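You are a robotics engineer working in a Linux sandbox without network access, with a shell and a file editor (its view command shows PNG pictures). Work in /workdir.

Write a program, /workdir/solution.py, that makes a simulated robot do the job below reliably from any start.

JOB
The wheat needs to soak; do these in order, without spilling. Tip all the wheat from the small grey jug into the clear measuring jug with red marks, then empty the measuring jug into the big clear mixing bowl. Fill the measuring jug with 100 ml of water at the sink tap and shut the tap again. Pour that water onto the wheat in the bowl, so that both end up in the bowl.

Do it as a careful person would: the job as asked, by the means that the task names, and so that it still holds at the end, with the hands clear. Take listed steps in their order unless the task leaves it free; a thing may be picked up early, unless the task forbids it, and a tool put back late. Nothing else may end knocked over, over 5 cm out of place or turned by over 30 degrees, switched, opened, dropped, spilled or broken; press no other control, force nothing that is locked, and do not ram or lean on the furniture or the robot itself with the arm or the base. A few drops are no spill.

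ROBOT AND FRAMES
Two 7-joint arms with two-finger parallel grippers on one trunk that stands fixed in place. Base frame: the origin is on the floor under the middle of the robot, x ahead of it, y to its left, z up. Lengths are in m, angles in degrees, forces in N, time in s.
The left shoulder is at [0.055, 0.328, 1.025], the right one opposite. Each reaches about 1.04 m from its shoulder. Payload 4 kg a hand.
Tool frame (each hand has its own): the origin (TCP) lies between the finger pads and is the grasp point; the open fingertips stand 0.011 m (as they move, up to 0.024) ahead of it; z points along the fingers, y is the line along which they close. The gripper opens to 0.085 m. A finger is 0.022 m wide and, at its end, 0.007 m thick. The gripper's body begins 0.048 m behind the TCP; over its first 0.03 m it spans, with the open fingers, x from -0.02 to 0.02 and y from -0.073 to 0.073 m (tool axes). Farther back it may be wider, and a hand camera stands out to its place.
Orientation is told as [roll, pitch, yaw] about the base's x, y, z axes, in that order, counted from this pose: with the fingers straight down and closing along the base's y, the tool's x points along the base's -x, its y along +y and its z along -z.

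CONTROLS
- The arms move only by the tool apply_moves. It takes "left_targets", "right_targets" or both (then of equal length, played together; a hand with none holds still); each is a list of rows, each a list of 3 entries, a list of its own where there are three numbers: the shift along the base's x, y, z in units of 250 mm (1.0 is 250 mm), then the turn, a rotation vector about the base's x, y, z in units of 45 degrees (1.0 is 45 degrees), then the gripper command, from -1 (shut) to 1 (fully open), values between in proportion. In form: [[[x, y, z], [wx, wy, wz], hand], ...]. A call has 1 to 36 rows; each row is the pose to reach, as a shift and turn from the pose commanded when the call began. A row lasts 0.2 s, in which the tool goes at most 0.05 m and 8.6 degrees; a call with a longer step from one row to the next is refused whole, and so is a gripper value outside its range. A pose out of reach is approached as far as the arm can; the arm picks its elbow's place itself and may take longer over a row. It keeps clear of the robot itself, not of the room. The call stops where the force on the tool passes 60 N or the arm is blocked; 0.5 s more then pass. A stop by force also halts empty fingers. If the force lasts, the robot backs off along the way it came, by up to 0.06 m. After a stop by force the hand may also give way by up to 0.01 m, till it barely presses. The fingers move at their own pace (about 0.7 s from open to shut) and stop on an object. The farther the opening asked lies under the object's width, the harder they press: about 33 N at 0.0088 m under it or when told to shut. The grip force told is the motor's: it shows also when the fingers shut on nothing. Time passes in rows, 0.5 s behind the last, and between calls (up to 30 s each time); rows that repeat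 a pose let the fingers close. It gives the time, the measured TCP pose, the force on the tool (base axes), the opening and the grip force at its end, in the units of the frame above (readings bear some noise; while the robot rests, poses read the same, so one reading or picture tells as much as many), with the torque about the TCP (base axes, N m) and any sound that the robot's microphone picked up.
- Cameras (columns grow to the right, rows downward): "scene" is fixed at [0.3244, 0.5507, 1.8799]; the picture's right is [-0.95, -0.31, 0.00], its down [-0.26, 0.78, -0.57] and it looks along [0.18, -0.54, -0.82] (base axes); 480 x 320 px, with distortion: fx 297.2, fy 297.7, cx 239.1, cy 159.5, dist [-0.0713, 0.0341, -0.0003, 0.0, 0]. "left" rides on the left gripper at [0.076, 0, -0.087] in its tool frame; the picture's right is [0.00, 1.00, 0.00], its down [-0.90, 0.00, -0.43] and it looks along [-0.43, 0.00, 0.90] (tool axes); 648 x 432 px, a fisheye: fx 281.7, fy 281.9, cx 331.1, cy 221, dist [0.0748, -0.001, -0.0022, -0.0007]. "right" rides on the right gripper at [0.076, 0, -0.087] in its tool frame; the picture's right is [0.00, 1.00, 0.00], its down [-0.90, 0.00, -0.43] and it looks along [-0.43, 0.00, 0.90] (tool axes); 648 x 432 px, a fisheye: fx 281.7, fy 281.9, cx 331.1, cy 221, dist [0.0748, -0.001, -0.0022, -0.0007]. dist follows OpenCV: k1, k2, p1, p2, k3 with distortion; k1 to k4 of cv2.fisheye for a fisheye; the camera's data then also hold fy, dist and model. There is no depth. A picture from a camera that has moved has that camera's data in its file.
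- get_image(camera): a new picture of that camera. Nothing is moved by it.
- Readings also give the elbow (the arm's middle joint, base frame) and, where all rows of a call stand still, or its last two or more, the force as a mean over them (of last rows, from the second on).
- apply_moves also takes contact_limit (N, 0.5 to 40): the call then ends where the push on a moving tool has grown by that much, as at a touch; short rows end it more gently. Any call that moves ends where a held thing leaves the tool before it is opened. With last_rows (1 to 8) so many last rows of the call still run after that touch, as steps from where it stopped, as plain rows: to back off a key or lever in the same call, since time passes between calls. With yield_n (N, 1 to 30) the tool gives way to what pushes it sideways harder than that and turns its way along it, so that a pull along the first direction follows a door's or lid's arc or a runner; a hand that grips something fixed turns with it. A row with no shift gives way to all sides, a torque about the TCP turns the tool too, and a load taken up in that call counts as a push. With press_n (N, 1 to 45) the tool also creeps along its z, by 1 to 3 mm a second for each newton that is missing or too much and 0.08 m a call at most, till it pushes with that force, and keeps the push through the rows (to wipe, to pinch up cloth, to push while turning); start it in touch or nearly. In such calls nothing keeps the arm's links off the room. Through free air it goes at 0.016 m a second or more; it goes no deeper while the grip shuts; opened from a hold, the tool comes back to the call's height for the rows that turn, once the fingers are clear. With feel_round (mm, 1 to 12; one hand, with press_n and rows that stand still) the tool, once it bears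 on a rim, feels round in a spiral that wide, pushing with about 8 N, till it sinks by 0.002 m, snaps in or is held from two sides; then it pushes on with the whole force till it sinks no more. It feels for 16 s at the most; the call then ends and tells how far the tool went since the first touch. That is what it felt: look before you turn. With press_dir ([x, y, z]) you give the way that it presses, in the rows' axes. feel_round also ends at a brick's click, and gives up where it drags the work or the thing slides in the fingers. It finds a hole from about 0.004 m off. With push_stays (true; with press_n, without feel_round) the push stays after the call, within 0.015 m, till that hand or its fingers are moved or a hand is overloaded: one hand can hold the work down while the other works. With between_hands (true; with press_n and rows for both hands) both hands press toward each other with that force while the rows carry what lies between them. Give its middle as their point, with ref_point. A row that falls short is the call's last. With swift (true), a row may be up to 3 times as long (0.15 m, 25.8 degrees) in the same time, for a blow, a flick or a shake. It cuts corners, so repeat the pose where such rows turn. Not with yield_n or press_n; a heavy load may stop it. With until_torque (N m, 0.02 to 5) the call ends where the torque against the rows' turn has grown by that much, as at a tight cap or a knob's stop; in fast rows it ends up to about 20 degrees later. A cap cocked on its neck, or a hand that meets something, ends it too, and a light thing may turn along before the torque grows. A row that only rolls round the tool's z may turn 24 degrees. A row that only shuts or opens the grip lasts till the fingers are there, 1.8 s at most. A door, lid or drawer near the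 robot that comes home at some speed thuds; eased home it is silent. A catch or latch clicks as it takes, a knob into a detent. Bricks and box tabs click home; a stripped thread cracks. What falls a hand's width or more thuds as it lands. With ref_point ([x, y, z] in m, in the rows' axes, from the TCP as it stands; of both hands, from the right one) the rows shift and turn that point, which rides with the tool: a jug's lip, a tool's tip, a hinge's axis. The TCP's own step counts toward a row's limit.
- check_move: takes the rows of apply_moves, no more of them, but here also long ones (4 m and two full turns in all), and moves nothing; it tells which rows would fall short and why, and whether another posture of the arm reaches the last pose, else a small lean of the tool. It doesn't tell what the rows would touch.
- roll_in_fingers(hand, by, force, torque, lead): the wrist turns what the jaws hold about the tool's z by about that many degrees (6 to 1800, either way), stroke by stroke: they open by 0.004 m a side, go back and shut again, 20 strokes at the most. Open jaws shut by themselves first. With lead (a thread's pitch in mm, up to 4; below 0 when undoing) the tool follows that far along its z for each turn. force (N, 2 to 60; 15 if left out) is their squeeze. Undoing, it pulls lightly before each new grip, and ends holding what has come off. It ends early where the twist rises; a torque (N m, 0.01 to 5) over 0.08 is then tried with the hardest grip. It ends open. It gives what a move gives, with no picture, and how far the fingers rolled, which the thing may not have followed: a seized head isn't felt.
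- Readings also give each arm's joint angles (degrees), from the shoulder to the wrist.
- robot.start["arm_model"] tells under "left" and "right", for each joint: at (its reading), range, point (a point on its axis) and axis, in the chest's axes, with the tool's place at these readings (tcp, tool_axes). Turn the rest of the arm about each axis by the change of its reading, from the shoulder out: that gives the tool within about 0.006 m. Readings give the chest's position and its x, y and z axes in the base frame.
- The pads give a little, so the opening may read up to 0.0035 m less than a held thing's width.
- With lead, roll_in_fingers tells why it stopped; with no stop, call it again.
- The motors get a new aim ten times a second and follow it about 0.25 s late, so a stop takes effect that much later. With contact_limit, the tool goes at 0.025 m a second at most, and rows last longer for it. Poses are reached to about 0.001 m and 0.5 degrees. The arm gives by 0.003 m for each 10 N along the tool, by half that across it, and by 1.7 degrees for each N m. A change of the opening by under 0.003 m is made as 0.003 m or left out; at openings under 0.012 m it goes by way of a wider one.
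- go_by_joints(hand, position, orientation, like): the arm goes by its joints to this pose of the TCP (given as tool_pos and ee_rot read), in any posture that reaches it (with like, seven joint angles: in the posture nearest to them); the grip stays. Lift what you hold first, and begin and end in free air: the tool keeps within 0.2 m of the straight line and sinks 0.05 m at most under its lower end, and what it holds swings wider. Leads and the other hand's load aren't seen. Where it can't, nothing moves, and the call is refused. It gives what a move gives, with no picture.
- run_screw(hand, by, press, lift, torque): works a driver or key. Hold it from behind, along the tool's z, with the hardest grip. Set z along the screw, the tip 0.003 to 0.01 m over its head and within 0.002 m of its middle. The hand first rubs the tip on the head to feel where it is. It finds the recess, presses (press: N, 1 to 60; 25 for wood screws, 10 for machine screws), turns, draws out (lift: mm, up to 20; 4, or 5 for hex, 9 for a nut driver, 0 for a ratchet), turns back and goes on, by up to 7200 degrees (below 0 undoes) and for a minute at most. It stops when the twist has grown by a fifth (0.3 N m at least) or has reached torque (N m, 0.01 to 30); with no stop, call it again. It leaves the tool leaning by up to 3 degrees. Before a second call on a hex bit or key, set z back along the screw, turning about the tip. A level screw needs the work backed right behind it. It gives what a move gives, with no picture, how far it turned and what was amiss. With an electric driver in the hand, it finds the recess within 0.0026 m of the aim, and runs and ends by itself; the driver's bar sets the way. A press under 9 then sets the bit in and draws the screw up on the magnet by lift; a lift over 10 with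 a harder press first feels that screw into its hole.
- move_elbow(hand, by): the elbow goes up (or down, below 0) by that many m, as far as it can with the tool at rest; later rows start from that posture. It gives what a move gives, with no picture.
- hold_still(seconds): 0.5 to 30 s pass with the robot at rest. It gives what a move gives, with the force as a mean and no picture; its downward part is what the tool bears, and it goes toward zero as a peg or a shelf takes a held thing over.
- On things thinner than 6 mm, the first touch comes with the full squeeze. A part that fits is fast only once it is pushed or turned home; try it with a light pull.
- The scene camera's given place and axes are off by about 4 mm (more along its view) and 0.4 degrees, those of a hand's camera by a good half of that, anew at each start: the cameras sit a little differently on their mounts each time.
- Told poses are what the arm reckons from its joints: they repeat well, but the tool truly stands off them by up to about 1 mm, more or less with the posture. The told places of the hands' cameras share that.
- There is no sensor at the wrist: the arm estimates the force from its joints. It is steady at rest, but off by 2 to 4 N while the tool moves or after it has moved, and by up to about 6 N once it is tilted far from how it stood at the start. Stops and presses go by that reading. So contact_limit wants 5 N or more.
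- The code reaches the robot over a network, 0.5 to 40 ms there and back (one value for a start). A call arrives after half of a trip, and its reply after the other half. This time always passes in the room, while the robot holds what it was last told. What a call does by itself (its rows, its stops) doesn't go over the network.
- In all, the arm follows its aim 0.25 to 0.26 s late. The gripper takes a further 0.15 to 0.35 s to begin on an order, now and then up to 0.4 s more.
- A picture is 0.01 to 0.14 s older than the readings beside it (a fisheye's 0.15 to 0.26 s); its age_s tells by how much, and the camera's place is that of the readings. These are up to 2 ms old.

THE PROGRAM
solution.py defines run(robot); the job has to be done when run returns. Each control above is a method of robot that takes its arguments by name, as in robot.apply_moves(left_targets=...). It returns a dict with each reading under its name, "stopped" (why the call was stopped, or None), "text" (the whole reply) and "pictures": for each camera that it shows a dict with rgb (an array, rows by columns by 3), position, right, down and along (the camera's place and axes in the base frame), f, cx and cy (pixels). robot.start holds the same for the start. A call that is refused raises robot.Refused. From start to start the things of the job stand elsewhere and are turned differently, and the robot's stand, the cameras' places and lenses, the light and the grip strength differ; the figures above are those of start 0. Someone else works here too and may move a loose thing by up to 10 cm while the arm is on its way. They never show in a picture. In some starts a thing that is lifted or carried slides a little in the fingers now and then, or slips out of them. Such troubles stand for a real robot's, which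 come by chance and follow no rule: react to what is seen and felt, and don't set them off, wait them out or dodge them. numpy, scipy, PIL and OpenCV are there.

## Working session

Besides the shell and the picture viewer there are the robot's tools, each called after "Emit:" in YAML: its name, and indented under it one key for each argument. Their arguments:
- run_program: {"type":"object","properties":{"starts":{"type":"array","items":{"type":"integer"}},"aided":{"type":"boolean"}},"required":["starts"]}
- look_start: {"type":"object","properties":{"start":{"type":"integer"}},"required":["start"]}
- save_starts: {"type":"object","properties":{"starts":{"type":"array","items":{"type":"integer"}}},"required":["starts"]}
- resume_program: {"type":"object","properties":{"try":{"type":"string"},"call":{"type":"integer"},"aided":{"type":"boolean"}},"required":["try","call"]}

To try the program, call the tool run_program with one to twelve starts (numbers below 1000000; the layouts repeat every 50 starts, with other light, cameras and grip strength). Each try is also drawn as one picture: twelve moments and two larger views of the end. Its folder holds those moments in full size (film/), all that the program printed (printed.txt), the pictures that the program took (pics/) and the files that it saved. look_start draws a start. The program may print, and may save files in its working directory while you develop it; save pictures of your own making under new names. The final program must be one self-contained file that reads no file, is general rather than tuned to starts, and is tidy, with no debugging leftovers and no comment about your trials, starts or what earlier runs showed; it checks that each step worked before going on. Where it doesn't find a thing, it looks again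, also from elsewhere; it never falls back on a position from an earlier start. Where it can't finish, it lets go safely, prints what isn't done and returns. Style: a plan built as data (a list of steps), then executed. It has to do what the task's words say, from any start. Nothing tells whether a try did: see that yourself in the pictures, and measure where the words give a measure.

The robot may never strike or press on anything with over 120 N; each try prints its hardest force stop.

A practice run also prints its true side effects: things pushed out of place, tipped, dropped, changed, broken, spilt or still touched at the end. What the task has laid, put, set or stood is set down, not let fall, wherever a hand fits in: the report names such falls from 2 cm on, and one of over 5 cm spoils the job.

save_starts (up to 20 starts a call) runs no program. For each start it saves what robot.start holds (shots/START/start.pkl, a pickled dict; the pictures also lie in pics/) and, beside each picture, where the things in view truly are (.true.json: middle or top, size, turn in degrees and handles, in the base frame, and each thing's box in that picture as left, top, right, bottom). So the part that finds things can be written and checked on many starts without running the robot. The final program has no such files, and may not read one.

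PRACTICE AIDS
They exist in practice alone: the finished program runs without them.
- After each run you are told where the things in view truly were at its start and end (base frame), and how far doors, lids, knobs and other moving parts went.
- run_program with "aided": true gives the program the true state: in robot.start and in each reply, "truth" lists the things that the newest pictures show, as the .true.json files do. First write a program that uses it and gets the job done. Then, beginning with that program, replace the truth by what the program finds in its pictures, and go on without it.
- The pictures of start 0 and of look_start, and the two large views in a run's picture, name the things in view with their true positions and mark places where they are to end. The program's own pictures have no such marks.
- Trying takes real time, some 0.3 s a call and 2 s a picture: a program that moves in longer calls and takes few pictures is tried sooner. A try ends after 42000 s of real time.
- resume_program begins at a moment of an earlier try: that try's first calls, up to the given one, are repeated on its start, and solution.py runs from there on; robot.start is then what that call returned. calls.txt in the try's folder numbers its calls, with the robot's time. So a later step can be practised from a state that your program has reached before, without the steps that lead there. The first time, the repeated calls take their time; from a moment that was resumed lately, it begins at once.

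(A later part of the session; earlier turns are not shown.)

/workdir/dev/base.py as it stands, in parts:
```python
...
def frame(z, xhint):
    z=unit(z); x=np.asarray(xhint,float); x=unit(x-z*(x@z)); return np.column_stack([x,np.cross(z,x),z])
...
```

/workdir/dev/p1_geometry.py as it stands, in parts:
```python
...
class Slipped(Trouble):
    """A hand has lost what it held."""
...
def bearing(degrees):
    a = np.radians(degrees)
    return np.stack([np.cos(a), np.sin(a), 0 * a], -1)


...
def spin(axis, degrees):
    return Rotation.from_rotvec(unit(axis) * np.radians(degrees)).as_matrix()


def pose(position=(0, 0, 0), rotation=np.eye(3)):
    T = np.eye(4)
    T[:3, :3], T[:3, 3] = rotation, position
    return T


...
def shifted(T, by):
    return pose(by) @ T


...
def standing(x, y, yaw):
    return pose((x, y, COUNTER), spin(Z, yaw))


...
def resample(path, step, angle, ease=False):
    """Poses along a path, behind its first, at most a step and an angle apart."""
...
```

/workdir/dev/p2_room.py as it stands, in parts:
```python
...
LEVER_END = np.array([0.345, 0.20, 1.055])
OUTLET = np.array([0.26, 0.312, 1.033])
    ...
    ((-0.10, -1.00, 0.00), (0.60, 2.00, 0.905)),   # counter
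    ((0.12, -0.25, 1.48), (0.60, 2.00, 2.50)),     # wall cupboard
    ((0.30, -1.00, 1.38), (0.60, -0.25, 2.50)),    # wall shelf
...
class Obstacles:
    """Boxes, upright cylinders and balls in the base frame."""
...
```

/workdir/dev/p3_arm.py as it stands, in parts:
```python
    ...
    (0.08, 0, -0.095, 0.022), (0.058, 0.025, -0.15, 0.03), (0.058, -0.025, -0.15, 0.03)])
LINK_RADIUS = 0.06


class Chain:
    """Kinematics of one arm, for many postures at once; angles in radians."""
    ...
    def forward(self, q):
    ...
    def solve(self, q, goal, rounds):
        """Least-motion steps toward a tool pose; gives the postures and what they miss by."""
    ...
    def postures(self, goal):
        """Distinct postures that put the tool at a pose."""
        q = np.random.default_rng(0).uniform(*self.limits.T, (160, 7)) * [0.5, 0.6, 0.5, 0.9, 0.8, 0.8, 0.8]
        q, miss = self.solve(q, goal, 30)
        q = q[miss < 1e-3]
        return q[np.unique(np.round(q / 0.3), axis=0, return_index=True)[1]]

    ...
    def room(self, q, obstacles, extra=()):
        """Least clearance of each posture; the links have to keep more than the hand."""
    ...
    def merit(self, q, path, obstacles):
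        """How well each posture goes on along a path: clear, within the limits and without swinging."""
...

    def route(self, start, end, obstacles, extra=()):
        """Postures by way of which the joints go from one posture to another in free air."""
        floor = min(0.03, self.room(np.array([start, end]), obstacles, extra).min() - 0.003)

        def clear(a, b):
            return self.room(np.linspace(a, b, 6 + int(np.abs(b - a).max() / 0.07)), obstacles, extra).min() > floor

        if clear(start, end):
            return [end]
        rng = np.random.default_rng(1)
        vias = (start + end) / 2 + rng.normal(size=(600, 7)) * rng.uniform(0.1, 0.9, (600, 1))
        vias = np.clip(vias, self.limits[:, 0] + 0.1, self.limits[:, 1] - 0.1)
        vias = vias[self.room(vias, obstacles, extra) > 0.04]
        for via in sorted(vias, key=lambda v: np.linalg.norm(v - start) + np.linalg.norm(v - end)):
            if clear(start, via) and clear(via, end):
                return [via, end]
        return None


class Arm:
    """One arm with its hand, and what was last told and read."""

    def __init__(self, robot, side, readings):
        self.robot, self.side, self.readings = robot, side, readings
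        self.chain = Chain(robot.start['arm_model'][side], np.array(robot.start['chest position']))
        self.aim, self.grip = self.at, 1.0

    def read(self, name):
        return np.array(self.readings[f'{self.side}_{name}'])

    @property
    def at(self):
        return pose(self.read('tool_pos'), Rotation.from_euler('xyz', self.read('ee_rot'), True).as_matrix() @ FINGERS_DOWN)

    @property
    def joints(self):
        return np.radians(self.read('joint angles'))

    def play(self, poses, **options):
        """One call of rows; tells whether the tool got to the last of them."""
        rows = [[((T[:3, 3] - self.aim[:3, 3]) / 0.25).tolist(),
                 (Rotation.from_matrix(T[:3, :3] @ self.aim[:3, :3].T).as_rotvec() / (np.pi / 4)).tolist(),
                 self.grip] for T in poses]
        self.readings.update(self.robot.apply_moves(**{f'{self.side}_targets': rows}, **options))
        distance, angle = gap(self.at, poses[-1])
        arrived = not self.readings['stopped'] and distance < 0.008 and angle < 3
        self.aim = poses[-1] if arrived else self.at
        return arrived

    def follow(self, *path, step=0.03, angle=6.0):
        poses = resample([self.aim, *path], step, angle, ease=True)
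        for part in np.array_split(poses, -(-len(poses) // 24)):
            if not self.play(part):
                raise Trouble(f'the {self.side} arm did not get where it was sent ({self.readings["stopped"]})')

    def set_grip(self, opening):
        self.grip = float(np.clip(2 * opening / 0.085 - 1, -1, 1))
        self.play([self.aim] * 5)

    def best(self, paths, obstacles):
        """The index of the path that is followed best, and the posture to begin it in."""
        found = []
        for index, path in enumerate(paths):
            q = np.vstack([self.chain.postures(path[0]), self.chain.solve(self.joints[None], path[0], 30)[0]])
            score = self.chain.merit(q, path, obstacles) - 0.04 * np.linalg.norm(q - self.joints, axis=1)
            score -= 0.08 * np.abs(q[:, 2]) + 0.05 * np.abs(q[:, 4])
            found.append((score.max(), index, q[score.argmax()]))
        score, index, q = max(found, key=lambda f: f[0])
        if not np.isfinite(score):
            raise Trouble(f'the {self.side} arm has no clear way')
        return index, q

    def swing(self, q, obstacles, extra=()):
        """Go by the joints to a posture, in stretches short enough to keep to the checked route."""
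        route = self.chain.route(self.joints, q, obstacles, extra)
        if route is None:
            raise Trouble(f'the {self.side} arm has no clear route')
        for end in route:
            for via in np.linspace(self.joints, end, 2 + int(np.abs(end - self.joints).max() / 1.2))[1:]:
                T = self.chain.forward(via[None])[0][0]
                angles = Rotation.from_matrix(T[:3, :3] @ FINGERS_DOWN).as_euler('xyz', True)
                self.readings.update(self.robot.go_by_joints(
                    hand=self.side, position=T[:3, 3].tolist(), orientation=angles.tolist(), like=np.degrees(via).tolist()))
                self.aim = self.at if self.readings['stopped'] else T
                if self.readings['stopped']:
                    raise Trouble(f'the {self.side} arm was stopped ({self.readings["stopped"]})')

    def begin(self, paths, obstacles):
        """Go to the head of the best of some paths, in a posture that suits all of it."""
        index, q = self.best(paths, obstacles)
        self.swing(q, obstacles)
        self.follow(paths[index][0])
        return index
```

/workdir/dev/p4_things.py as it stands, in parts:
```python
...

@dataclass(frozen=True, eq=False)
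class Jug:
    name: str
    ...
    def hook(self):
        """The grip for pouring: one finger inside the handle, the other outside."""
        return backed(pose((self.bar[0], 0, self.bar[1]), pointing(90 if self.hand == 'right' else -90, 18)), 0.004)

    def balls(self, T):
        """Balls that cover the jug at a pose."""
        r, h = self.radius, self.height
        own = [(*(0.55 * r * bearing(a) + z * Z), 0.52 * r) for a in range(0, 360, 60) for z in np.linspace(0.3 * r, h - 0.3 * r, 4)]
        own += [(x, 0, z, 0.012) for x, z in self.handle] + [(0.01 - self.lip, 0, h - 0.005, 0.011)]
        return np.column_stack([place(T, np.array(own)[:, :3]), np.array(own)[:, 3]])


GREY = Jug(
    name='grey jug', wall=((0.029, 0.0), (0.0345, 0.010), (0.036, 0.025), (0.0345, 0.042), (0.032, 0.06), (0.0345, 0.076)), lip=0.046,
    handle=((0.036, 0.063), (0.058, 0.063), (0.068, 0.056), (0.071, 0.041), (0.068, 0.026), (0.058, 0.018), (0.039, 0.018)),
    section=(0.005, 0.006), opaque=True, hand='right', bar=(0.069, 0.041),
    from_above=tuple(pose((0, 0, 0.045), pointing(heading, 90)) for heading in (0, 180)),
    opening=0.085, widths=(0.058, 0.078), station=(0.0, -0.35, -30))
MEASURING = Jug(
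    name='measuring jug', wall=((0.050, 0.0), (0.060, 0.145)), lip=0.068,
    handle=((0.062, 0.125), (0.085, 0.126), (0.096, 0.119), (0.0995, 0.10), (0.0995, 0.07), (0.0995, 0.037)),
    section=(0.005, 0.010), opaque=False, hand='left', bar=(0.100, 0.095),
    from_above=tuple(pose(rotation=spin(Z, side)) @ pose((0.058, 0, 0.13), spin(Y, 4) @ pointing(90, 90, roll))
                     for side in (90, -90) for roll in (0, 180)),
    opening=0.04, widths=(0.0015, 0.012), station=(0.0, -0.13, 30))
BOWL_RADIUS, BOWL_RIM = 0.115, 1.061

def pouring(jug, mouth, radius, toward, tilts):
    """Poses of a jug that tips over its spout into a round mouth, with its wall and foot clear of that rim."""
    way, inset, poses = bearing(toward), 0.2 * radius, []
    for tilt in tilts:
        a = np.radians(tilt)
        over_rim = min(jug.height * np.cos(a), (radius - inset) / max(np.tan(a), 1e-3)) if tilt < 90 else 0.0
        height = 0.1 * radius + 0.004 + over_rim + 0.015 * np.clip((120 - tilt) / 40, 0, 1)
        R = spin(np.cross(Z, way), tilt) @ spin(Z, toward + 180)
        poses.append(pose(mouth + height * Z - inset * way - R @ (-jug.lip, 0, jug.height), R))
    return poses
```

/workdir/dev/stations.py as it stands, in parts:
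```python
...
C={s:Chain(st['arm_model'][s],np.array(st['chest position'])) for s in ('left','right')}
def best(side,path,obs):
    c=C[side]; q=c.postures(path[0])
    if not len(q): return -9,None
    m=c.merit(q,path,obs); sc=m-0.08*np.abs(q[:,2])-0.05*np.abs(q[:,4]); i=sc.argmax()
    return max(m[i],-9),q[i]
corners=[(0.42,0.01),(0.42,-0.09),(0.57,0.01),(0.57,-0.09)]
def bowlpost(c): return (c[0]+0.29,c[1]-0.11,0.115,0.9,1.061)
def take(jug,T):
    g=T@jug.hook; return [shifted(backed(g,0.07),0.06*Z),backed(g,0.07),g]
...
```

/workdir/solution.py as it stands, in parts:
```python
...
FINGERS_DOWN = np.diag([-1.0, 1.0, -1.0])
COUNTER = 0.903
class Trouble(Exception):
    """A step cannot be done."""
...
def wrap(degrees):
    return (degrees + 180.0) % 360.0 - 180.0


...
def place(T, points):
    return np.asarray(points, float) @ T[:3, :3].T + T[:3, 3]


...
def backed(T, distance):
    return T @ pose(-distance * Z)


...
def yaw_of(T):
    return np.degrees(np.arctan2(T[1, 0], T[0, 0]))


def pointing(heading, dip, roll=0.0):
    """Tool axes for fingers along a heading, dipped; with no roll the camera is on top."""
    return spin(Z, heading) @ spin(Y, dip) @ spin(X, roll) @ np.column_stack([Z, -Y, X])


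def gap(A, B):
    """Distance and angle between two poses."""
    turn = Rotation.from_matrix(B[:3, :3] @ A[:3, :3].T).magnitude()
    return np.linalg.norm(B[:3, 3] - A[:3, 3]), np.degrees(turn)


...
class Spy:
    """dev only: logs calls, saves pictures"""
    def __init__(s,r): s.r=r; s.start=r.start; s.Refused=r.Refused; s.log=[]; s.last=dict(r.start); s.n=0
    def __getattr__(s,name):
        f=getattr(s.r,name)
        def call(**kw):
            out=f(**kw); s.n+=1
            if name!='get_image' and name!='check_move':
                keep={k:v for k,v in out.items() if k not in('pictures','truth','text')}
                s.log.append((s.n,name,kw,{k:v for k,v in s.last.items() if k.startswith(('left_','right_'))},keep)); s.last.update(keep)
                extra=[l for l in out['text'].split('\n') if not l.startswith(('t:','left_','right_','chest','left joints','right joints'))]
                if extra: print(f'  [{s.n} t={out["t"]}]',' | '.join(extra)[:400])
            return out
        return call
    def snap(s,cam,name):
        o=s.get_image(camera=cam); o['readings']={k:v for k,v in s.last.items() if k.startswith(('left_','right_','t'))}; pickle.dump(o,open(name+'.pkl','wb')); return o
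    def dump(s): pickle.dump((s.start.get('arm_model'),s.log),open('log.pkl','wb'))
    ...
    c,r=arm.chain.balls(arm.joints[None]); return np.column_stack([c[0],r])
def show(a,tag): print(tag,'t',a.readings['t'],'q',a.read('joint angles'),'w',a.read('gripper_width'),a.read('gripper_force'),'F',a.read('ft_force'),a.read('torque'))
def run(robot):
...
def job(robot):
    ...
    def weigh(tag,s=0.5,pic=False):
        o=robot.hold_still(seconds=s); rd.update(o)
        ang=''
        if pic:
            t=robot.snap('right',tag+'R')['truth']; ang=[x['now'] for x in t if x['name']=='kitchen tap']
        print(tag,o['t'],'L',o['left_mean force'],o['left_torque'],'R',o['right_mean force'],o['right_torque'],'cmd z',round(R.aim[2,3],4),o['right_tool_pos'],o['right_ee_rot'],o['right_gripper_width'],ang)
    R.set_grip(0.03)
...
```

```bash
cd /workdir; cat > /tmp/t.py <<'E'
import sys; sys.path.insert(0,'/workdir/dev')
from stations import *
def trace(side,path,q,obs):
    c=C[side]; q=q[None]; Q=[]
    for g in [path[0]]+resample(path,0.04,10): q,_=c.solve(q,g,4); Q.append(q[0])
    Q=np.array(Q); return np.degrees(Q[[0,-1]]).round().astype(int).tolist(), round(float(c.room(Q,obs).min()),3)
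for x,y in ((0.0,-0.13),(0.02,-0.18)):
 for t in (160,175,190,205):
    out=[]
    for c in corners:
        p=[T@GREY.hook for T in pouring(GREY,np.array([c[0]+x,c[1]+y,COUNTER+0.145]),0.06,t,range(0,151,15))]; o=Obstacles(c,[bowlpost(c),(c[0]+x,c[1]+y,0.06,0.9,1.048)])
        m,q=best('right',p,o); out.append(m)
        if c==corners[0]: tr=trace('right',p,q,o)
    print(x,y,t,np.array(out),tr)
for t in (-115,-108,-100,-90):
    out=[]
    for c in corners:
        p=[T@MEASURING.hook for T in pouring(MEASURING,np.array([c[0]+0.29,c[1]-0.11,1.061]),0.115,t,range(0,141,14))]; o=Obstacles(c,[bowlpost(c)])
        m,q=best('left',p,o); out.append(m)
        if c==corners[3] and q is not None: tr=trace('left',p,q,o)
    print(t,np.array(out),tr)
E
python /tmp/t.py
```

```text
0.0 -0.13 160 [-9.   -9.    0.8   0.91] ([[-155, -37, -113, 108, 88, -112, -49], [-175, -37, -147, 145, 94, -117, 163]], 0.007)
0.0 -0.13 175 [-9.    0.69  0.86  0.87] ([[-161, -41, -123, 93, 90, -117, -51], [-175, -37, -147, 145, 107, -117, 153]], -0.003)
0.0 -0.13 190 [0.6  0.61 0.6  0.41] ([[-10, 39, -6, 79, 116, -93, -60], [-34, 37, -19, 131, 107, -99, 133]], 0.005)
0.0 -0.13 205 [-9 -9 -9 -9] ([[-26, 75, -95, 61, 9, 83, 75], [-37, 125, -145, 116, 44, 61, 175]], -0.116)
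0.02 -0.18 160 [-9.    0.39  0.9   0.86] ([[-165, -40, -115, 101, -92, 117, 131], [-175, -104, -123, 145, -175, 117, 175]], -0.148)
0.02 -0.18 175 [0.49 0.81 0.8  0.81] ([[-25, 35, -13, 87, 117, -85, -59], [-46, 37, -23, 139, 102, -94, 140]], 0.025)
0.02 -0.18 190 [ 0.66  0.63 -9.   -9.  ] ([[-14, 42, -6, 72, 118, -99, -61], [-42, 39, -21, 124, 113, -101, 126]], 0.01)
0.02 -0.18 205 [-9 -9 -9 -9] ([[-28, 77, -99, 55, 13, 91, 75], [-38, 125, -151, 109, 40, 71, 175]], -0.117)
-115 [0.68 0.69 0.69 0.69] ([[19, 54, -6, 35, -2, 20, 8], [58, 73, 60, 26, 61, 25, 24]], 0.009)
-108 [ 0.94  0.94  0.94 -9.  ] ([[-164, -86, 24, 45, -12, -66, 163], [-134, -78, 151, 7, -47, -43, 175]], 0.034)
-100 [ 1.  1.  1. -9.] ([[-168, -84, 41, 52, 166, 73, -35], [-129, -82, 107, 2, 174, 43, 48]], 0.064)
-90 [ 0.87 -9.   -9.   -9.  ] ([[-167, -80, 56, 55, 164, 82, -51], [-125, -84, 112, 2, 170, 46, 51]], 0.065)
```

```bash
cd /workdir; python - <<'E'
s=open('dev/p4_things.py').read()
a=s.index('def pouring')
s=s[:a]+'''def pouring(jug, mouth, radius, heading, tilts):
    """Poses of a jug that tips over its spout into a round mouth, with its wall and foot clear of that rim.

    The jug swings a little as it tips, so that the hand keeps its heading.
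    """
    side, inset, poses = (1 if jug.hand == 'right' else -1), 0.2 * radius, []
    for tilt in tilts:
        a = np.radians(tilt)
        toward = heading + side * (90 + HOOK_DIP * np.sin(a))
        over_rim = min(jug.height * np.cos(a), (radius - inset) / max(np.tan(a), 1e-3)) if tilt < 90 else 0.0
        height = 0.1 * radius + 0.004 + over_rim + 0.015 * np.clip((120 - tilt) / 40, 0, 1)
        R = spin(np.cross(Z, bearing(toward)), tilt) @ spin(Z, toward + 180)
        poses.append(pose(mouth + height * Z - inset * bearing(toward) - R @ (-jug.lip, 0, jug.height), R))
    return poses
'''
s=s.replace("else -90, 18))","else -90, HOOK_DIP))").replace("@dataclass(frozen=True, eq=False)\nclass Jug","HOOK_DIP = 18\n\n\n@dataclass(frozen=True, eq=False)\nclass Jug")
s=s.replace('station=(0.0, -0.35, -30)','station=(0.0, -0.34, -45)').replace('station=(0.0, -0.13, 30)','station=(0.015, -0.16, 40)')
open('dev/p4_things.py','w').write(s)
E
cat > /tmp/t.py <<'E'
import sys; sys.path.insert(0,'/workdir/dev')
from stations import *
def trace(side,path,q,obs):
    c=C[side]; q=q[None]; Q=[]
    for g in [path[0]]+resample(path,0.04,10): q,_=c.solve(q,g,4); Q.append(q[0])
    Q=np.array(Q); return np.degrees(Q[[0,-1]]).round().astype(int).tolist(), round(float(c.room(Q,obs).min()),3)
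for x,y in ((0.015,-0.16),):
 for t in (60,70,80,90):
    out=[]
    for c in corners:
        p=[T@GREY.hook for T in pouring(GREY,np.array([c[0]+x,c[1]+y,COUNTER+0.145]),0.06,t,range(0,151,15))]; o=Obstacles(c,[bowlpost(c),(c[0]+x,c[1]+y,0.06,0.9,1.048)])
        m,q=best('right',p,o); out.append(m)
        if c==corners[0]: tr=trace('right',p,q,o)
    print(x,y,t,np.array(out),tr)
for t in (-25,-18,-10,0):
    out=[]
    for c in corners:
        p=[T@MEASURING.hook for T in pouring(MEASURING,np.array([c[0]+0.29,c[1]-0.11,1.061]),0.115,t,range(0,141,14))]; o=Obstacles(c,[bowlpost(c)])
        m,q=best('left',p,o); out.append(m)
        if c==corners[3] and q is not None: tr=trace('left',p,q,o)
    print(t,np.array(out),tr)
for j,s in ((MEASURING,'left'),(GREY,'right')):
  for d in (-10,0,10):
    x,y,yaw=j.station; r=[best(s,take(j,standing(c[0]+x,c[1]+y,yaw+d))+[shifted(standing(c[0]+x,c[1]+y,yaw+d)@j.hook,0.2*Z)],Obstacles(c,[bowlpost(c)])) for c in corners]
    print(j.name,d,np.array([a for a,b in r]),[np.degrees(b).round().astype(int).tolist() for a,b in r if b is not None][::3])
E
python /tmp/t.py
```

```text
0.015 -0.16 60 [-9.   -9.    0.84  0.85] ([[-155, -40, -101, 113, -96, 117, 130], [-175, -98, -120, 145, -175, 117, 175]], -0.168)
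0.015 -0.16 70 [-9.    0.71  0.85  0.86] ([[-160, -40, -112, 103, -93, 117, 130], [-175, -61, -119, 145, -100, 117, 175]], -0.025)
0.015 -0.16 80 [0.65 0.87 0.86 0.87] ([[-35, 33, -28, 94, 119, -73, -61], [-61, 48, -52, 137, 103, -72, 134]], 0.031)
0.015 -0.16 90 [0.82 0.85 0.84 0.85] ([[-13, 35, 0, 85, 112, -92, -57], [-36, 38, -16, 128, 109, -102, 130]], 0.028)
-25 [-9 -9 -9 -9] ([[-165, -83, 21, 36, -21, -58, 175], [-144, -61, 162, 47, -24, -38, 175]], -0.008)
-18 [0.63 0.63 0.63 0.55] ([[33, 49, 26, 46, -30, 16, 12], [64, 81, 101, 38, -2, 8, 49]], 0.004)
-10 [0.88 0.88 0.88 0.76] ([[41, 47, 32, 52, 0, 15, -24], [54, 77, 58, 11, 47, 34, 41]], 0.028)
0 [ 1.  1.  1. -9.] ([[-167, -80, 56, 55, 164, 82, -51], [-129, -82, 106, 2, 175, 43, 48]], 0.059)
measuring jug -10 [1.   1.   1.   0.99] [[39, 16, 20, 128, 57, -51, -35], [28, 34, 2, 95, 64, -37, -48]]
measuring jug 0 [0.81 1.   1.   1.  ] [[-4, 16, -42, 134, 14, -36, 2], [25, 30, -11, 103, 30, -26, -18]]
measuring jug 10 [0.56 1.   1.   1.  ] [[42, 9, -5, 139, -10, -40, 7], [46, 27, 7, 109, 3, -27, -6]]
grey jug -10 [0.72 0.92 0.92 0.92] [[-119, 61, -86, 133, -24, 25, 103], [-50, 36, 8, 105, 100, -80, -40]]
grey jug 0 [0.92 0.92 0.92 0.91] [[-59, 27, 6, 125, 114, -85, -26], [-60, 42, -11, 92, -66, 78, 132]]
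grey jug 10 [0.76 0.75 0.76 0.76] [[-92, 43, -50, 113, -44, 63, 130], [-56, 48, -10, 78, -61, 87, 127]]
```

```bash
cd /workdir; python - <<'E'
s=open('dev/p4_things.py').read()
s=s.replace("np.linspace(0.3 * r, h - 0.3 * r, 4)","np.linspace(0.52 * r, h - 0.4 * r, 4)")
open('dev/p4_things.py','w').write(s)
s=open('dev/p2_room.py').read()
s=s.replace("""    ((0.12, -0.25, 1.48)""","""    ((0.17, -0.21, 0.90), (0.39, -0.01, 0.932)),   # scale
    ((0.12, -0.25, 1.48)""")
open('dev/p2_room.py','w').write(s)

s=open('dev/p3_arm.py').read()
s=s.replace('''    def route(self, start, end, obstacles, extra=()):
        """Postures by way of which the joints go from one posture to another in free air."""
        floor = min(0.03, self.room(np.array([start, end]), obstacles, extra).min() - 0.003)

        def clear(a, b):
            return self.room(np.linspace(a, b, 6 + int(np.abs(b - a).max() / 0.07)), obstacles, extra).min() > floor
''','''    def route(self, start, end, obstacles, extra=()):
        """Postures by way of which the joints go from one posture to another, keeping a load upright."""
        floor = min(0.03, self.room(np.array([start, end]), obstacles, extra).min() - 0.003)
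        up = self.forward(end[None])[0][0, 2, :3]

        def clear(a, b):
            q = np.linspace(a, b, 6 + int(np.abs(b - a).max() / 0.07))
            upright = not len(extra) or (self.forward(q)[0][:, 2, :3] @ up).min() > np.cos(np.radians(25))
            return upright and self.room(q, obstacles, extra).min() > floor
''')
a=s.index('class Arm:')
s=s[:a]+'''class Arm:
    """One arm with its hand, what it holds, and what was last told and read."""

    def __init__(self, robot, side, readings):
        self.robot, self.side, self.readings = robot, side, readings
        self.chain = Chain(robot.start['arm_model'][side], np.array(robot.start['chest position']))
        self.aim, self.opening = self.at, OPEN
        self.jug = self.hold = None  # the jug in the hand, and the tool's pose in that jug's frame

    def read(self, name):
        return np.array(self.readings[f'{self.side}_{name}'])

    @property
    def at(self):
        turn = Rotation.from_euler('xyz', self.read('ee_rot'), degrees=True).as_matrix()
        return pose(self.read('tool_pos'), turn @ FINGERS_DOWN)

    @property
    def joints(self):
        return np.radians(self.read('joint angles'))

    @property
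    def load(self):
        """Balls that cover the held jug, in the tool's frame."""
        return self.jug.balls(np.linalg.inv(self.hold)) if self.jug else ()

    def take_reply(self, reply, aim):
        self.readings.update(reply)
        self.aim = self.at if reply['stopped'] else aim
        if self.jug and self.read('gripper_width') < NOTHING_HELD:
            raise Slipped(f'the {self.jug.name} slipped out of the {self.side} hand')
        return reply['stopped']

    def play(self, poses, **options):
        """One call of rows; tells why it was stopped, if it was."""
        rows = [[((T[:3, 3] - self.aim[:3, 3]) / 0.25).tolist(),
                 (Rotation.from_matrix(T[:3, :3] @ self.aim[:3, :3].T).as_rotvec() / (np.pi / 4)).tolist(),
                 2 * self.opening / OPEN - 1] for T in poses]
        return self.take_reply(self.robot.apply_moves(**{f'{self.side}_targets': rows}, **options), poses[-1])

    def follow(self, *path, step=0.03, angle=6.0, **options):
        """Go along a path through free air."""
        poses = resample([self.aim, *path], step, angle, ease=True)
        for part in np.array_split(poses, -(-len(poses) // 30)):
            stopped = self.play(part, **options)
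            distance, turn = gap(self.at, part[-1])
            if stopped or distance > 0.012 or turn > 4:
                raise Trouble(f'the {self.side} arm did not get where it was sent ({stopped or "fell short"})')

    def set_opening(self, opening):
        if opening != self.opening:
            self.opening = opening
            self.play([self.aim] * 5)

    def choices(self, paths, obstacles):
        """The paths that can be followed, each by its index with a posture to begin it in; the best first."""
        found = []
        for index, path in enumerate(paths):
            nearest, miss = self.chain.solve(self.joints[None], path[0], 30)
            q = np.vstack([self.chain.postures(path[0]), nearest[miss < 1e-3]])
            if len(q):
                score = self.chain.merit(q, path, obstacles) - 0.06 * np.linalg.norm(q - self.joints, axis=1)
                score -= 0.05 * np.abs(q[:, 0]) + 0.08 * np.abs(q[:, 2]) + 0.04 * np.abs(q[:, 4])
                found += [(s, index, posture) for s, posture in zip(score, q) if np.isfinite(s)]
        return [choice[1:] for choice in sorted(found, key=lambda choice: -choice[0])]

    def swing(self, q):
        """Go by the joints to a posture, in stretches short enough to keep to the straight way."""
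        for via in np.linspace(self.joints, q, 2 + int(np.abs(q - self.joints).max() / 1.2))[1:]:
            T = self.chain.forward(via[None])[0][0]
            angles = Rotation.from_matrix(T[:3, :3] @ FINGERS_DOWN).as_euler('xyz', degrees=True)
            stopped = self.take_reply(self.robot.go_by_joints(
                hand=self.side, position=T[:3, 3].tolist(), orientation=angles.tolist(), like=np.degrees(via).tolist()), T)
            if stopped:
                raise Trouble(f'the {self.side} arm was stopped ({stopped})')

    def begin(self, paths, obstacles, on_path=None):
        """Go to the head of the best of some paths, in a posture that suits all of it; gives its index."""
        for index, q in self.choices(paths, on_path or obstacles)[:12]:
            route = self.chain.route(self.joints, q, obstacles, self.load)
            if route:
                for posture in route:
                    self.swing(posture)
                return index
        raise Trouble(f'the {self.side} arm has no clear way')
'''
s=s.replace("LINK_RADIUS = 0.06\n","LINK_RADIUS = 0.06\nOPEN, NOTHING_HELD = 0.085, 0.0015\n")
open('dev/p3_arm.py','w').write(s)
E
cat > dev/p5_vision.py <<'E'


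# ---------------------------------------------------------------- seeing

class View:
    """A picture with its camera."""

    def __init__(self, picture, tool=None, opening=None):
        self.rgb, self.eye = picture['rgb'], np.array(picture['position'])
E
cat > dev/p6_job.py <<'E'


# ---------------------------------------------------------------- the job

WATER_ML = 100.0
FORK = 0.018  # opening of the fingers round the tap's lever
LOOKOUTS = {  # kitchen frame: where the hands look down on the counter from
    'left': [(-0.06, 0.12, 1.27)],
    'right': [(-0.06, -0.28, 1.27), (-0.02, -0.12, 1.25), (-0.02, -0.40, 1.25), (-0.10, -0.20, 1.22)]}


class Cook:
    """What is known of the kitchen, and the things that can be done in it."""

    def __init__(self, robot):
        self.robot, self.readings = robot, dict(robot.start)
        self.arms = {side: Arm(robot, side, self.readings) for side in ('left', 'right')}
        self.corner = self.bowl = None
        self.stands = {}  # poses of the jugs that stand on the counter

    def kitchen(self, point):
        return np.add(point, [*self.corner, 0])

    def station(self, jug):
        return standing(*(self.corner + jug.station[:2]), jug.station[2])

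    def obstacles(self, arm, without=None):
        other = self.arms['left' if arm.side == 'right' else 'right']
        centres, radii = other.chain.balls(other.joints[None], other.load)
        balls = [np.column_stack([centres[0], radii])]
        balls += [jug.balls(at) for jug, at in self.stands.items() if jug is not without]
        bowl = self.corner + BOWL_PLACE if self.bowl is None else self.bowl
        return Obstacles(self.corner, [(*bowl, BOWL_RADIUS, COUNTER, BOWL_RIM)], np.vstack(balls))

    # ------------------------------------------------------------ looking

    def look(self, arm):
        return View(self.robot.get_image(camera=arm.side)['pictures'][arm.side], arm.at, arm.read('gripper_width'))

    def withdraw(self, arm, lookout=0):
        """Bring a free hand to a place high over the counter's front."""
        spot = self.kitchen(LOOKOUTS[arm.side][lookout])
        arm.begin([[pose(spot, pointing(heading, 65))] * 2 for heading in (0, -20, 20)], self.obstacles(arm))

    def survey(self):
        pictures = self.robot.start['pictures']
        self.corner = find_corner([View(pictures[side], arm.at, OPEN) for side, arm in self.arms.items()])
        for arm in self.arms.values():
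            arm.follow(shifted(arm.aim, (1.21 - arm.aim[2, 3]) * Z))
        for arm in self.arms.values():
            self.withdraw(arm)
        views = [self.look(arm) for arm in self.arms.values()]
        self.corner = find_corner(views)
        self.bowl = find_bowl(views, self.corner + BOWL_PLACE)
        for jug in (MEASURING, GREY):
            self.locate(jug, views)

    def locate(self, jug, views=None):
        """Search the counter for a jug, from one lookout after the other."""
        right, views = self.arms['right'], list(views or [])
        self.stands.pop(jug, None)
        for lookout in range(len(LOOKOUTS['right'])):
            if lookout or not views:
                self.withdraw(right, lookout)
                views.append(self.look(right))
            found = find_jug(jug, views, self.corner)
            if found is not None:
                self.stands[jug] = found
                return
        raise Trouble(f'the {jug.name} is not to be seen standing on the counter')

    # ------------------------------------------------------------ taking and putting down

    def close_in(self, arm, jug, stages):
        """Go by poses in a jug's frame to the last of them, looking on the way; False if it stands elsewhere."""
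        views = []
        for stage in stages[:-1]:
            arm.follow(self.stands[jug] @ stage, step=0.02)
            views.append(self.look(arm))
            found = confirm_jug(jug, views, self.stands[jug])
            if found is None:
                arm.follow(self.stands[jug] @ stages[0])
                self.locate(jug)
                return False
            self.stands[jug] = found
        arm.follow(self.stands[jug] @ stages[-2], self.stands[jug] @ stages[-1], step=0.012)
        return True

    def grip(self, arm, jug, hold, widths):
        arm.set_opening(0.0)
        if not widths[0] < arm.read('gripper_width') < widths[1]:
            raise Trouble(f'the {arm.side} hand did not get hold of the {jug.name}')
        arm.jug, arm.hold = jug, hold
        del self.stands[jug]

    def set_down(self, arm, at, opening):
        """Lower the held jug till the counter bears it, and open the fingers."""
        down = at @ arm.hold
        arm.follow(shifted(down, 0.015 * Z), step=0.02)
        arm.play([shifted(down, height * Z) for height in np.linspace(0.013, -0.003, 9)], contact_limit=8)
        self.stands[arm.jug], arm.jug = at, None
        arm.set_opening(opening)

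    def slides(self, jug):
        """Clear ways just over the counter from where a jug stands to its station."""
        start, goal = self.stands[jug], self.station(jug)
        obstacles, share = self.obstacles(self.arms['right'], jug), np.linspace(0, 1, 13)
        by = wrap(yaw_of(goal) - yaw_of(start))
        ways = []
        for turn in [by] + [by - 360 * np.sign(by)] * int(abs(by) > 110):
            options = []
            for bulge in (0, 0.05, -0.05, 0.1, -0.1):
                for moved, turned_by in ((share, share), (np.minimum(2 * share, 1), np.maximum(2 * share - 1, 0)),
                                         (np.maximum(2 * share - 1, 0), np.minimum(2 * share, 1))):
                    spots = start[:2, 3] + np.outer(moved, goal[:2, 3] - start[:2, 3]) + np.outer(np.sin(np.pi * moved), (bulge, 0))
                    way = [shifted(standing(*spot, yaw_of(start) + turn * t), 0.015 * Z) for spot, t in zip(spots, turned_by)]
                    balls = np.array([jug.balls(T) for T in way])
                    free = (obstacles.distance(balls[..., :3]) - balls[..., 3]).min(1)
                    if free.min() > min(0.01, free[0] - 0.001) and spots[:, 0].min() > self.corner[0] - 0.09:
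                        options.append(way)
            ways += options[:1]
        return ways

    def shift(self, jug, ways):
        """Take a jug from above with the right hand and stand it at its station."""
        arm, start = self.arms['right'], self.stands[jug]
        plans = [(hold, way, [over(jug, hold), shifted(hold, (jug.height + 0.04 - hold[2, 3]) * Z), hold])
                 for hold in jug.from_above for way in ways]
        paths = [[start @ stage for stage in stages] + [T @ hold for T in way] + [way[-1] @ stages[0]]
                 for hold, way, stages in plans]
        arm.set_opening(jug.opening)
        hold, way, stages = plans[arm.begin(paths, self.obstacles(arm), self.obstacles(arm, jug))]
        if not self.close_in(arm, jug, stages):
            return
        self.grip(arm, jug, hold, jug.widths)
        arm.follow(shifted(arm.aim, 0.015 * Z), step=0.01)
        arm.follow(*[T @ hold for T in way[1:]], step=0.02)
        self.set_down(arm, self.station(jug), jug.opening)
        arm.follow(*[self.station(jug) @ stage for stage in stages[1::-1]], step=0.02)
        found = confirm_jug(jug, [self.look(arm)], self.stands[jug])
        if found is None:
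            self.locate(jug)
        else:
            self.stands[jug] = found

    def astray(self, jug):
        distance, turn = gap(self.stands[jug], self.station(jug))
        return distance > 0.02 or turn > 14

    def arrange(self):
        """Stand the free jugs at their stations, where their handles can be taken."""
        for _ in range(8):
            astray = [jug for jug in self.stands if self.astray(jug)]
            if not astray:
                return
            free = [(jug, ways) for jug in astray for ways in [self.slides(jug)] if ways]
            if not free:
                raise Trouble(f'there is no room to turn the {astray[0].name}')
            self.shift(*free[0])
        raise Trouble('the jugs do not stay where they are put')

    def take(self, jug):
        """Take a jug by its handle, with the hand that pours with it."""
        arm = self.arms[jug.hand]
        for _ in range(3):
            if arm.jug is jug:
                return
            self.arrange()
            if jug.hand == 'left':
                self.withdraw(self.arms['right'])
            stages = [shifted(backed(jug.hook, 0.08), 0.06 * Z), backed(jug.hook, 0.055), jug.hook]
            path = [self.stands[jug] @ stage for stage in stages + [shifted(jug.hook, 0.19 * Z)]]
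            arm.set_opening(HOOK_OPENING)
            arm.begin([path], self.obstacles(arm), self.obstacles(arm, jug))
            if self.close_in(arm, jug, stages):
                self.grip(arm, jug, jug.hook, (0.006, 0.021))
        if arm.jug is not jug:
            raise Trouble(f'the {jug.name} does not stay where it is seen')

    def lift(self, arm, foot):
        """Raise the held jug till its foot is at a height."""
        rise = foot - (arm.aim @ np.linalg.inv(arm.hold))[2, 3]
        if rise > 0.002:
            arm.follow(shifted(arm.aim, rise * Z), step=0.02)

    def put_back(self, jug):
        arm, at = self.arms[jug.hand], self.station(jug)
        hook = at @ arm.hold
        away = [backed(hook, 0.055), shifted(backed(hook, 0.08), 0.06 * Z)]
        arm.begin([[shifted(hook, 0.17 * Z), hook] + away], self.obstacles(arm))
        self.set_down(arm, at, HOOK_OPENING)
        arm.follow(*away, step=0.015)
        found = confirm_jug(jug, [self.look(arm)], at)
        if found is None:
            self.locate(jug)
        else:
            self.stands[jug] = found

    # ------------------------------------------------------------ pouring

    def pour(self, jug, mouth, radius, headings, most):
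        """Tip a jug into a round mouth, let it run empty and right it again."""
        arm = self.arms[jug.hand]
        self.lift(arm, mouth[2] + 0.03)
        tilts = np.linspace(0, most, 16)
        paths = [[T @ arm.hold for T in pouring(jug, mouth, radius, heading, tilts)] for heading in headings]
        path = paths[arm.begin(paths, self.obstacles(arm))]
        steep = np.searchsorted(tilts, 60)
        arm.follow(*path[:steep])
        arm.follow(*path[steep:], angle=2.5)
        arm.play([path[-1]] * 6)
        arm.follow(*path[-2::-1])

    def tip_wheat(self):
        left = self.arms['left']
        mouth = place(left.aim @ np.linalg.inv(left.hold), MEASURING.height * Z)
        self.pour(GREY, mouth, MEASURING.radius, (80, 85, 90), 150)

    def check_grey(self):
        arm = self.arms['right']
        looks = [over(GREY, hold) for hold in GREY.from_above]
        arm.begin([[self.stands[GREY] @ look] * 2 for look in looks], self.obstacles(arm))
        self.look(arm)
        self.withdraw(arm)

    def pour_into_bowl(self, most):
        self.bowl = find_bowl([self.look(self.arms['right'])], self.bowl)
        self.pour(MEASURING, np.append(self.bowl, BOWL_RIM), BOWL_RADIUS, (-5, -10, -15), most)

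    # ------------------------------------------------------------ the tap

    def weigh(self):
        reply = self.robot.hold_still(seconds=0.5)
        self.arms['left'].take_reply(reply, self.arms['left'].aim)
        return reply['t'], np.array(reply['left_mean force'])

    def draw_water(self):
        left, right = self.arms['left'], self.arms['right']
        spots = [OUTLET * (1, 1, 0) + offset for offset in ((-0.13, 0.033, 1.0), (-0.13, 0.033, 0.85), (-0.005, 0.005, 0.85))]
        paths = [[pose(self.kitchen(spot), spin(Z, yaw)) @ left.hold for spot in spots] for yaw in (65, 72, 80)]
        path = paths[left.begin(paths, self.obstacles(left))]
        left.follow(path[1], step=0.02)
        left.follow(path[2], step=0.015)
        forks = [backed(pose(self.kitchen(LEVER_END), pointing(heading, 0, 90)), 0.002) for heading in (15, 22)]
        right.set_opening(0.03)
        fork = forks[right.begin([[backed(T, 0.10), T] for T in forks], self.obstacles(right))]
        self.look(right)
        right.follow(fork, step=0.012)
        right.set_opening(FORK)
        try:
            self.run_tap(right, fork)
        finally:
            self.shut_tap(right, fork)
        right.follow(backed(fork, 0.10), step=0.015)
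        self.withdraw(right)
        left.follow(path[1], step=0.015)
        left.follow(path[0], step=0.02)

    def run_tap(self, arm, fork):
        """Lift the lever for a thin stream and wait till the jug's weight tells of enough water."""
        gauge, rise = Gauge(), 0.0115
        gauge.add(*self.weigh())
        while gauge.flow < 3.5:
            if rise > 0.04 or gauge.volume > 0.5 * WATER_ML:
                raise Trouble('no water runs into the jug')
            arm.play([shifted(fork, rise * Z)] * 2)
            gauge.add(*self.weigh(), moved=True)
            for _ in range(3):
                gauge.add(*self.weigh())
            rise += 0.0015 + max(0.0, arm.aim[2, 3] - arm.at[2, 3] - 0.002)
        while (WATER_ML - gauge.volume) / gauge.flow > 2.0:
            gauge.add(*self.weigh())
            if gauge.flow < 1.5:
                raise Trouble('the water has stopped running into the jug')
        wait = max(0, round(((WATER_ML - gauge.volume) / gauge.flow - 0.8) / 0.2))
        arm.play([arm.aim] * wait + [shifted(fork, -0.004 * Z), shifted(fork, -0.014 * Z)])
        print('gauge', gauge.volume, gauge.flow, wait, np.round(gauge.rates(), 1))

    def shut_tap(self, arm, fork):
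        """Press the lever down till it goes no farther, and leave the fingers clear of it."""
        height = np.inf
        for depth in np.arange(0.014, 0.06, 0.005):
            arm.play([shifted(fork, -depth * Z)] * 2)
            before, height = height, arm.at[2, 3]
            if before - height < 0.001:
                break
        arm.play([shifted(fork, -0.01 * Z), shifted(fork, -0.002 * Z)])
        arm.set_opening(0.03)
        gauge = Gauge()
        for _ in range(5):
            gauge.add(*self.weigh())
        print('after', height, gauge.flow)
        if gauge.flow > 2.0:
            raise Trouble('the tap still runs')

    def clear_hands(self):
        for arm in self.arms.values():
            self.withdraw(arm)


class Gauge:
    """Water that has run into the held jug, from the growth of its weight while the arms rest.

    The force reading jumps when an arm moves, so such intervals are filled in from their neighbours.
    """

    def __init__(self):
        self.times, self.forces, self.moved = [], [], []

    def add(self, time, force, moved=False):
        self.times.append(time)
        self.forces.append(force)
        self.moved.append(moved)

    def rates(self):
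        """Millilitres a second in each interval."""
        spans, changes = np.diff(self.times), np.diff(self.forces, axis=0)
        rates = -changes[:, 2] / spans / 0.00981
        steady = ~np.array(self.moved[1:]) & (np.hypot(changes[:, 0], changes[:, 1]) < 0.12) & (rates > -6)
        phases = np.cumsum(self.moved[1:])
        means = [0.0] + [np.mean(rates[steady & (phases == n)]) if any(steady & (phases == n)) else 0.0 for n in range(1, phases[-1] + 1)]
        filled = [(means[n - 1] + means[n]) / 2 if moved else means[n] for n, moved in zip(phases, self.moved[1:])]
        return np.where(steady, rates, filled)

    @property
    def volume(self):
        return self.rates() @ np.diff(self.times) if len(self.times) > 1 else 0.0

    @property
    def flow(self):
        if len(self.times) < 2:
            return 0.0
        since = max([n for n, moved in enumerate(self.moved) if moved], default=0)
        return self.rates()[since:][-6:].mean()


@dataclass
class Step:
    what: str
    action: object
    arguments: tuple = ()
    holding: tuple = ()


PLAN = [
    Step('find the sink, the bowl and the jugs', Cook.survey),
    Step('stand the jugs ready', Cook.arrange),
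    Step('tip the wheat into the measuring jug', Cook.tip_wheat, holding=(MEASURING, GREY)),
    Step('put the grey jug down', Cook.put_back, (GREY,)),
    Step('see that the grey jug is empty', Cook.check_grey),
    Step('empty the measuring jug into the bowl', Cook.pour_into_bowl, (140,), (MEASURING,)),
    Step('draw the water and shut the tap', Cook.draw_water, holding=(MEASURING,)),
    Step('pour the water onto the wheat', Cook.pour_into_bowl, (125,), (MEASURING,)),
    Step('put the measuring jug down', Cook.put_back, (MEASURING,)),
    Step('take the hands away', Cook.clear_hands),
]


def run(robot):
    cook = Cook(robot)
    for step in PLAN:
        for jug in step.holding:
            cook.take(jug)
        step.action(cook, *step.arguments)
        print('done:', step.what)
E
cat >> dev/p4_things.py <<'E'


def over(jug, hold):
    """A grip from above, raised and shifted so that the camera looks straight down into the jug."""
    return pose((jug.height + 0.125) * Z - 0.06 * hold[:3, 0], hold[:3, :3])
E
sed -i 's/^BOWL_RADIUS, BOWL_RIM = .*/BOWL_RADIUS, BOWL_RIM, BOWL_PLACE = 0.115, 1.061, (0.29, -0.11)/; s/^HOOK_DIP = 18/HOOK_DIP, HOOK_OPENING = 18, 0.028/' dev/p4_things.py
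cat > dev/harness.py <<'E'


# ======================= dev harness =======================
import pickle,traceback,sys,time
USE_TRUTH=globals().get('USE_TRUTH',True)
class Spy:
    def __init__(s,r): s.r=r; s.start=r.start; s.Refused=r.Refused; s.log=[]; s.last=dict(r.start); s.n=0; s.truth=r.start.get('truth'); s.known={t['name']:t for t in (s.truth or [])}
    def __getattr__(s,name):
        f=getattr(s.r,name)
        def call(**kw):
            out=f(**kw); s.n+=1
            if name=='get_image':
                s.truth=out.get('truth'); s.known.update({t['name']:t for t in (s.truth or [])})
            else:
                keep={k:v for k,v in out.items() if k not in('pictures','truth','text')}
                s.log.append((s.n,name,kw,None,keep)); s.last.update(keep)
                extra=[l for l in out['text'].split('\n') if not l.startswith(('t:','left_','right_','chest','left joints','right joints'))]
                if extra: print(f'  [{s.n} t={out["t"]}]',' | '.join(extra)[:300])
            return out
        return call
SPY=None; VIEWS=[]; FITS=[]
_View=View
class View(_View):
    def __init__(s,picture,tool=None,opening=None):
        super().__init__(picture,tool,opening); s.index=len(VIEWS)
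        who=[f.f_code.co_name for f,_ in traceback.walk_stack(None)][:4]
        ok,j=cv2.imencode('.png',picture['rgb'])
        VIEWS.append(dict(pic={k:v for k,v in picture.items() if k!='rgb'},png=j,tool=tool,opening=opening,truth=SPY.truth,who=who,n=SPY.n,t=SPY.last['t']))
NAMES={'grey jug':('wheat cup',0.0155),'measuring jug':('measuring jug',0.0185)}
def true_pose(jug):
    n,o=NAMES[jug.name]; t=SPY.known.get(n)
    if t is None: return None
    c=np.array(t['centre'])-o*bearing(t['yaw']); return standing(c[0],c[1],t['yaw'])
def brief(T): return None if T is None else np.round([T[0,3],T[1,3],yaw_of(T)],4).tolist()
if USE_TRUTH:
    def find_corner(views):
        FITS.append(('corner',[v.index for v in views])); return np.array(SPY.known['weighing bowl']['centre'][:2])-BOWL_PLACE
    def find_bowl(views,near):
        FITS.append(('bowl',[v.index for v in views],near)); return np.array(SPY.known['weighing bowl']['centre'][:2])
    def find_jug(jug,views,corner):
        FITS.append(('find',[v.index for v in views],jug.name,corner)); return true_pose(jug)
    def confirm_jug(jug,views,near):
        FITS.append(('confirm',[v.index for v in views],jug.name,near)); T=true_pose(jug); d,a=gap(T,near)
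        print('   confirm',jug.name,round(d,4),round(a,1)); return T if d<0.02 and a<20 else None
def _traced(cls,name):
    f=getattr(cls,name)
    def g(self,*a,**k):
        try: return f(self,*a,**k)
        finally:
            arm=self if cls is Arm else a[0]
            print(f'   {name} {arm.side} n={SPY.n} t={SPY.last["t"]} q={arm.read("joint angles").round().astype(int).tolist()} w={arm.read("gripper_width")} F={arm.read("ft_force").tolist()}')
    setattr(cls,name,g)
for c,n in ((Arm,'begin'),(Cook,'grip'),(Cook,'set_down'),(Cook,'lift')): _traced(c,n)
_pour=Cook.pour
def pour(self,jug,*a):
    arm=self.arms[jug.hand]; self.look(arm); _pour(self,jug,*a); self.look(arm); print('   poured w',arm.read('gripper_width'),arm.read('joint angles'))
    if jug is MEASURING: self.look(self.arms['right'])
Cook.pour=pour
_run=run
def run(robot):
    global SPY
    np.set_printoptions(precision=3,suppress=True,linewidth=200)
    SPY=Spy(robot)
    try: _run(SPY)
    except Exception: print(traceback.format_exc())
    finally:
        pickle.dump((None,SPY.log),open('log.pkl','wb')); pickle.dump((VIEWS,FITS),open('views.pkl','wb')); print('\n'*3000)
E
cat > dev/build.sh <<'E'
#!/bin/sh
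# build.sh final | truth | seen
cd /workdir; cat dev/p[1-9]_*.py > /tmp/sol.py
case $1 in truth) cat dev/harness.py >> /tmp/sol.py;; seen) echo 'USE_TRUTH=False' >> /tmp/sol.py; cat dev/harness.py >> /tmp/sol.py;; esac
python -m py_compile /tmp/sol.py && cp /tmp/sol.py solution.py
E
chmod +x dev/build.sh; dev/build.sh truth
```

```text
(no output)
```

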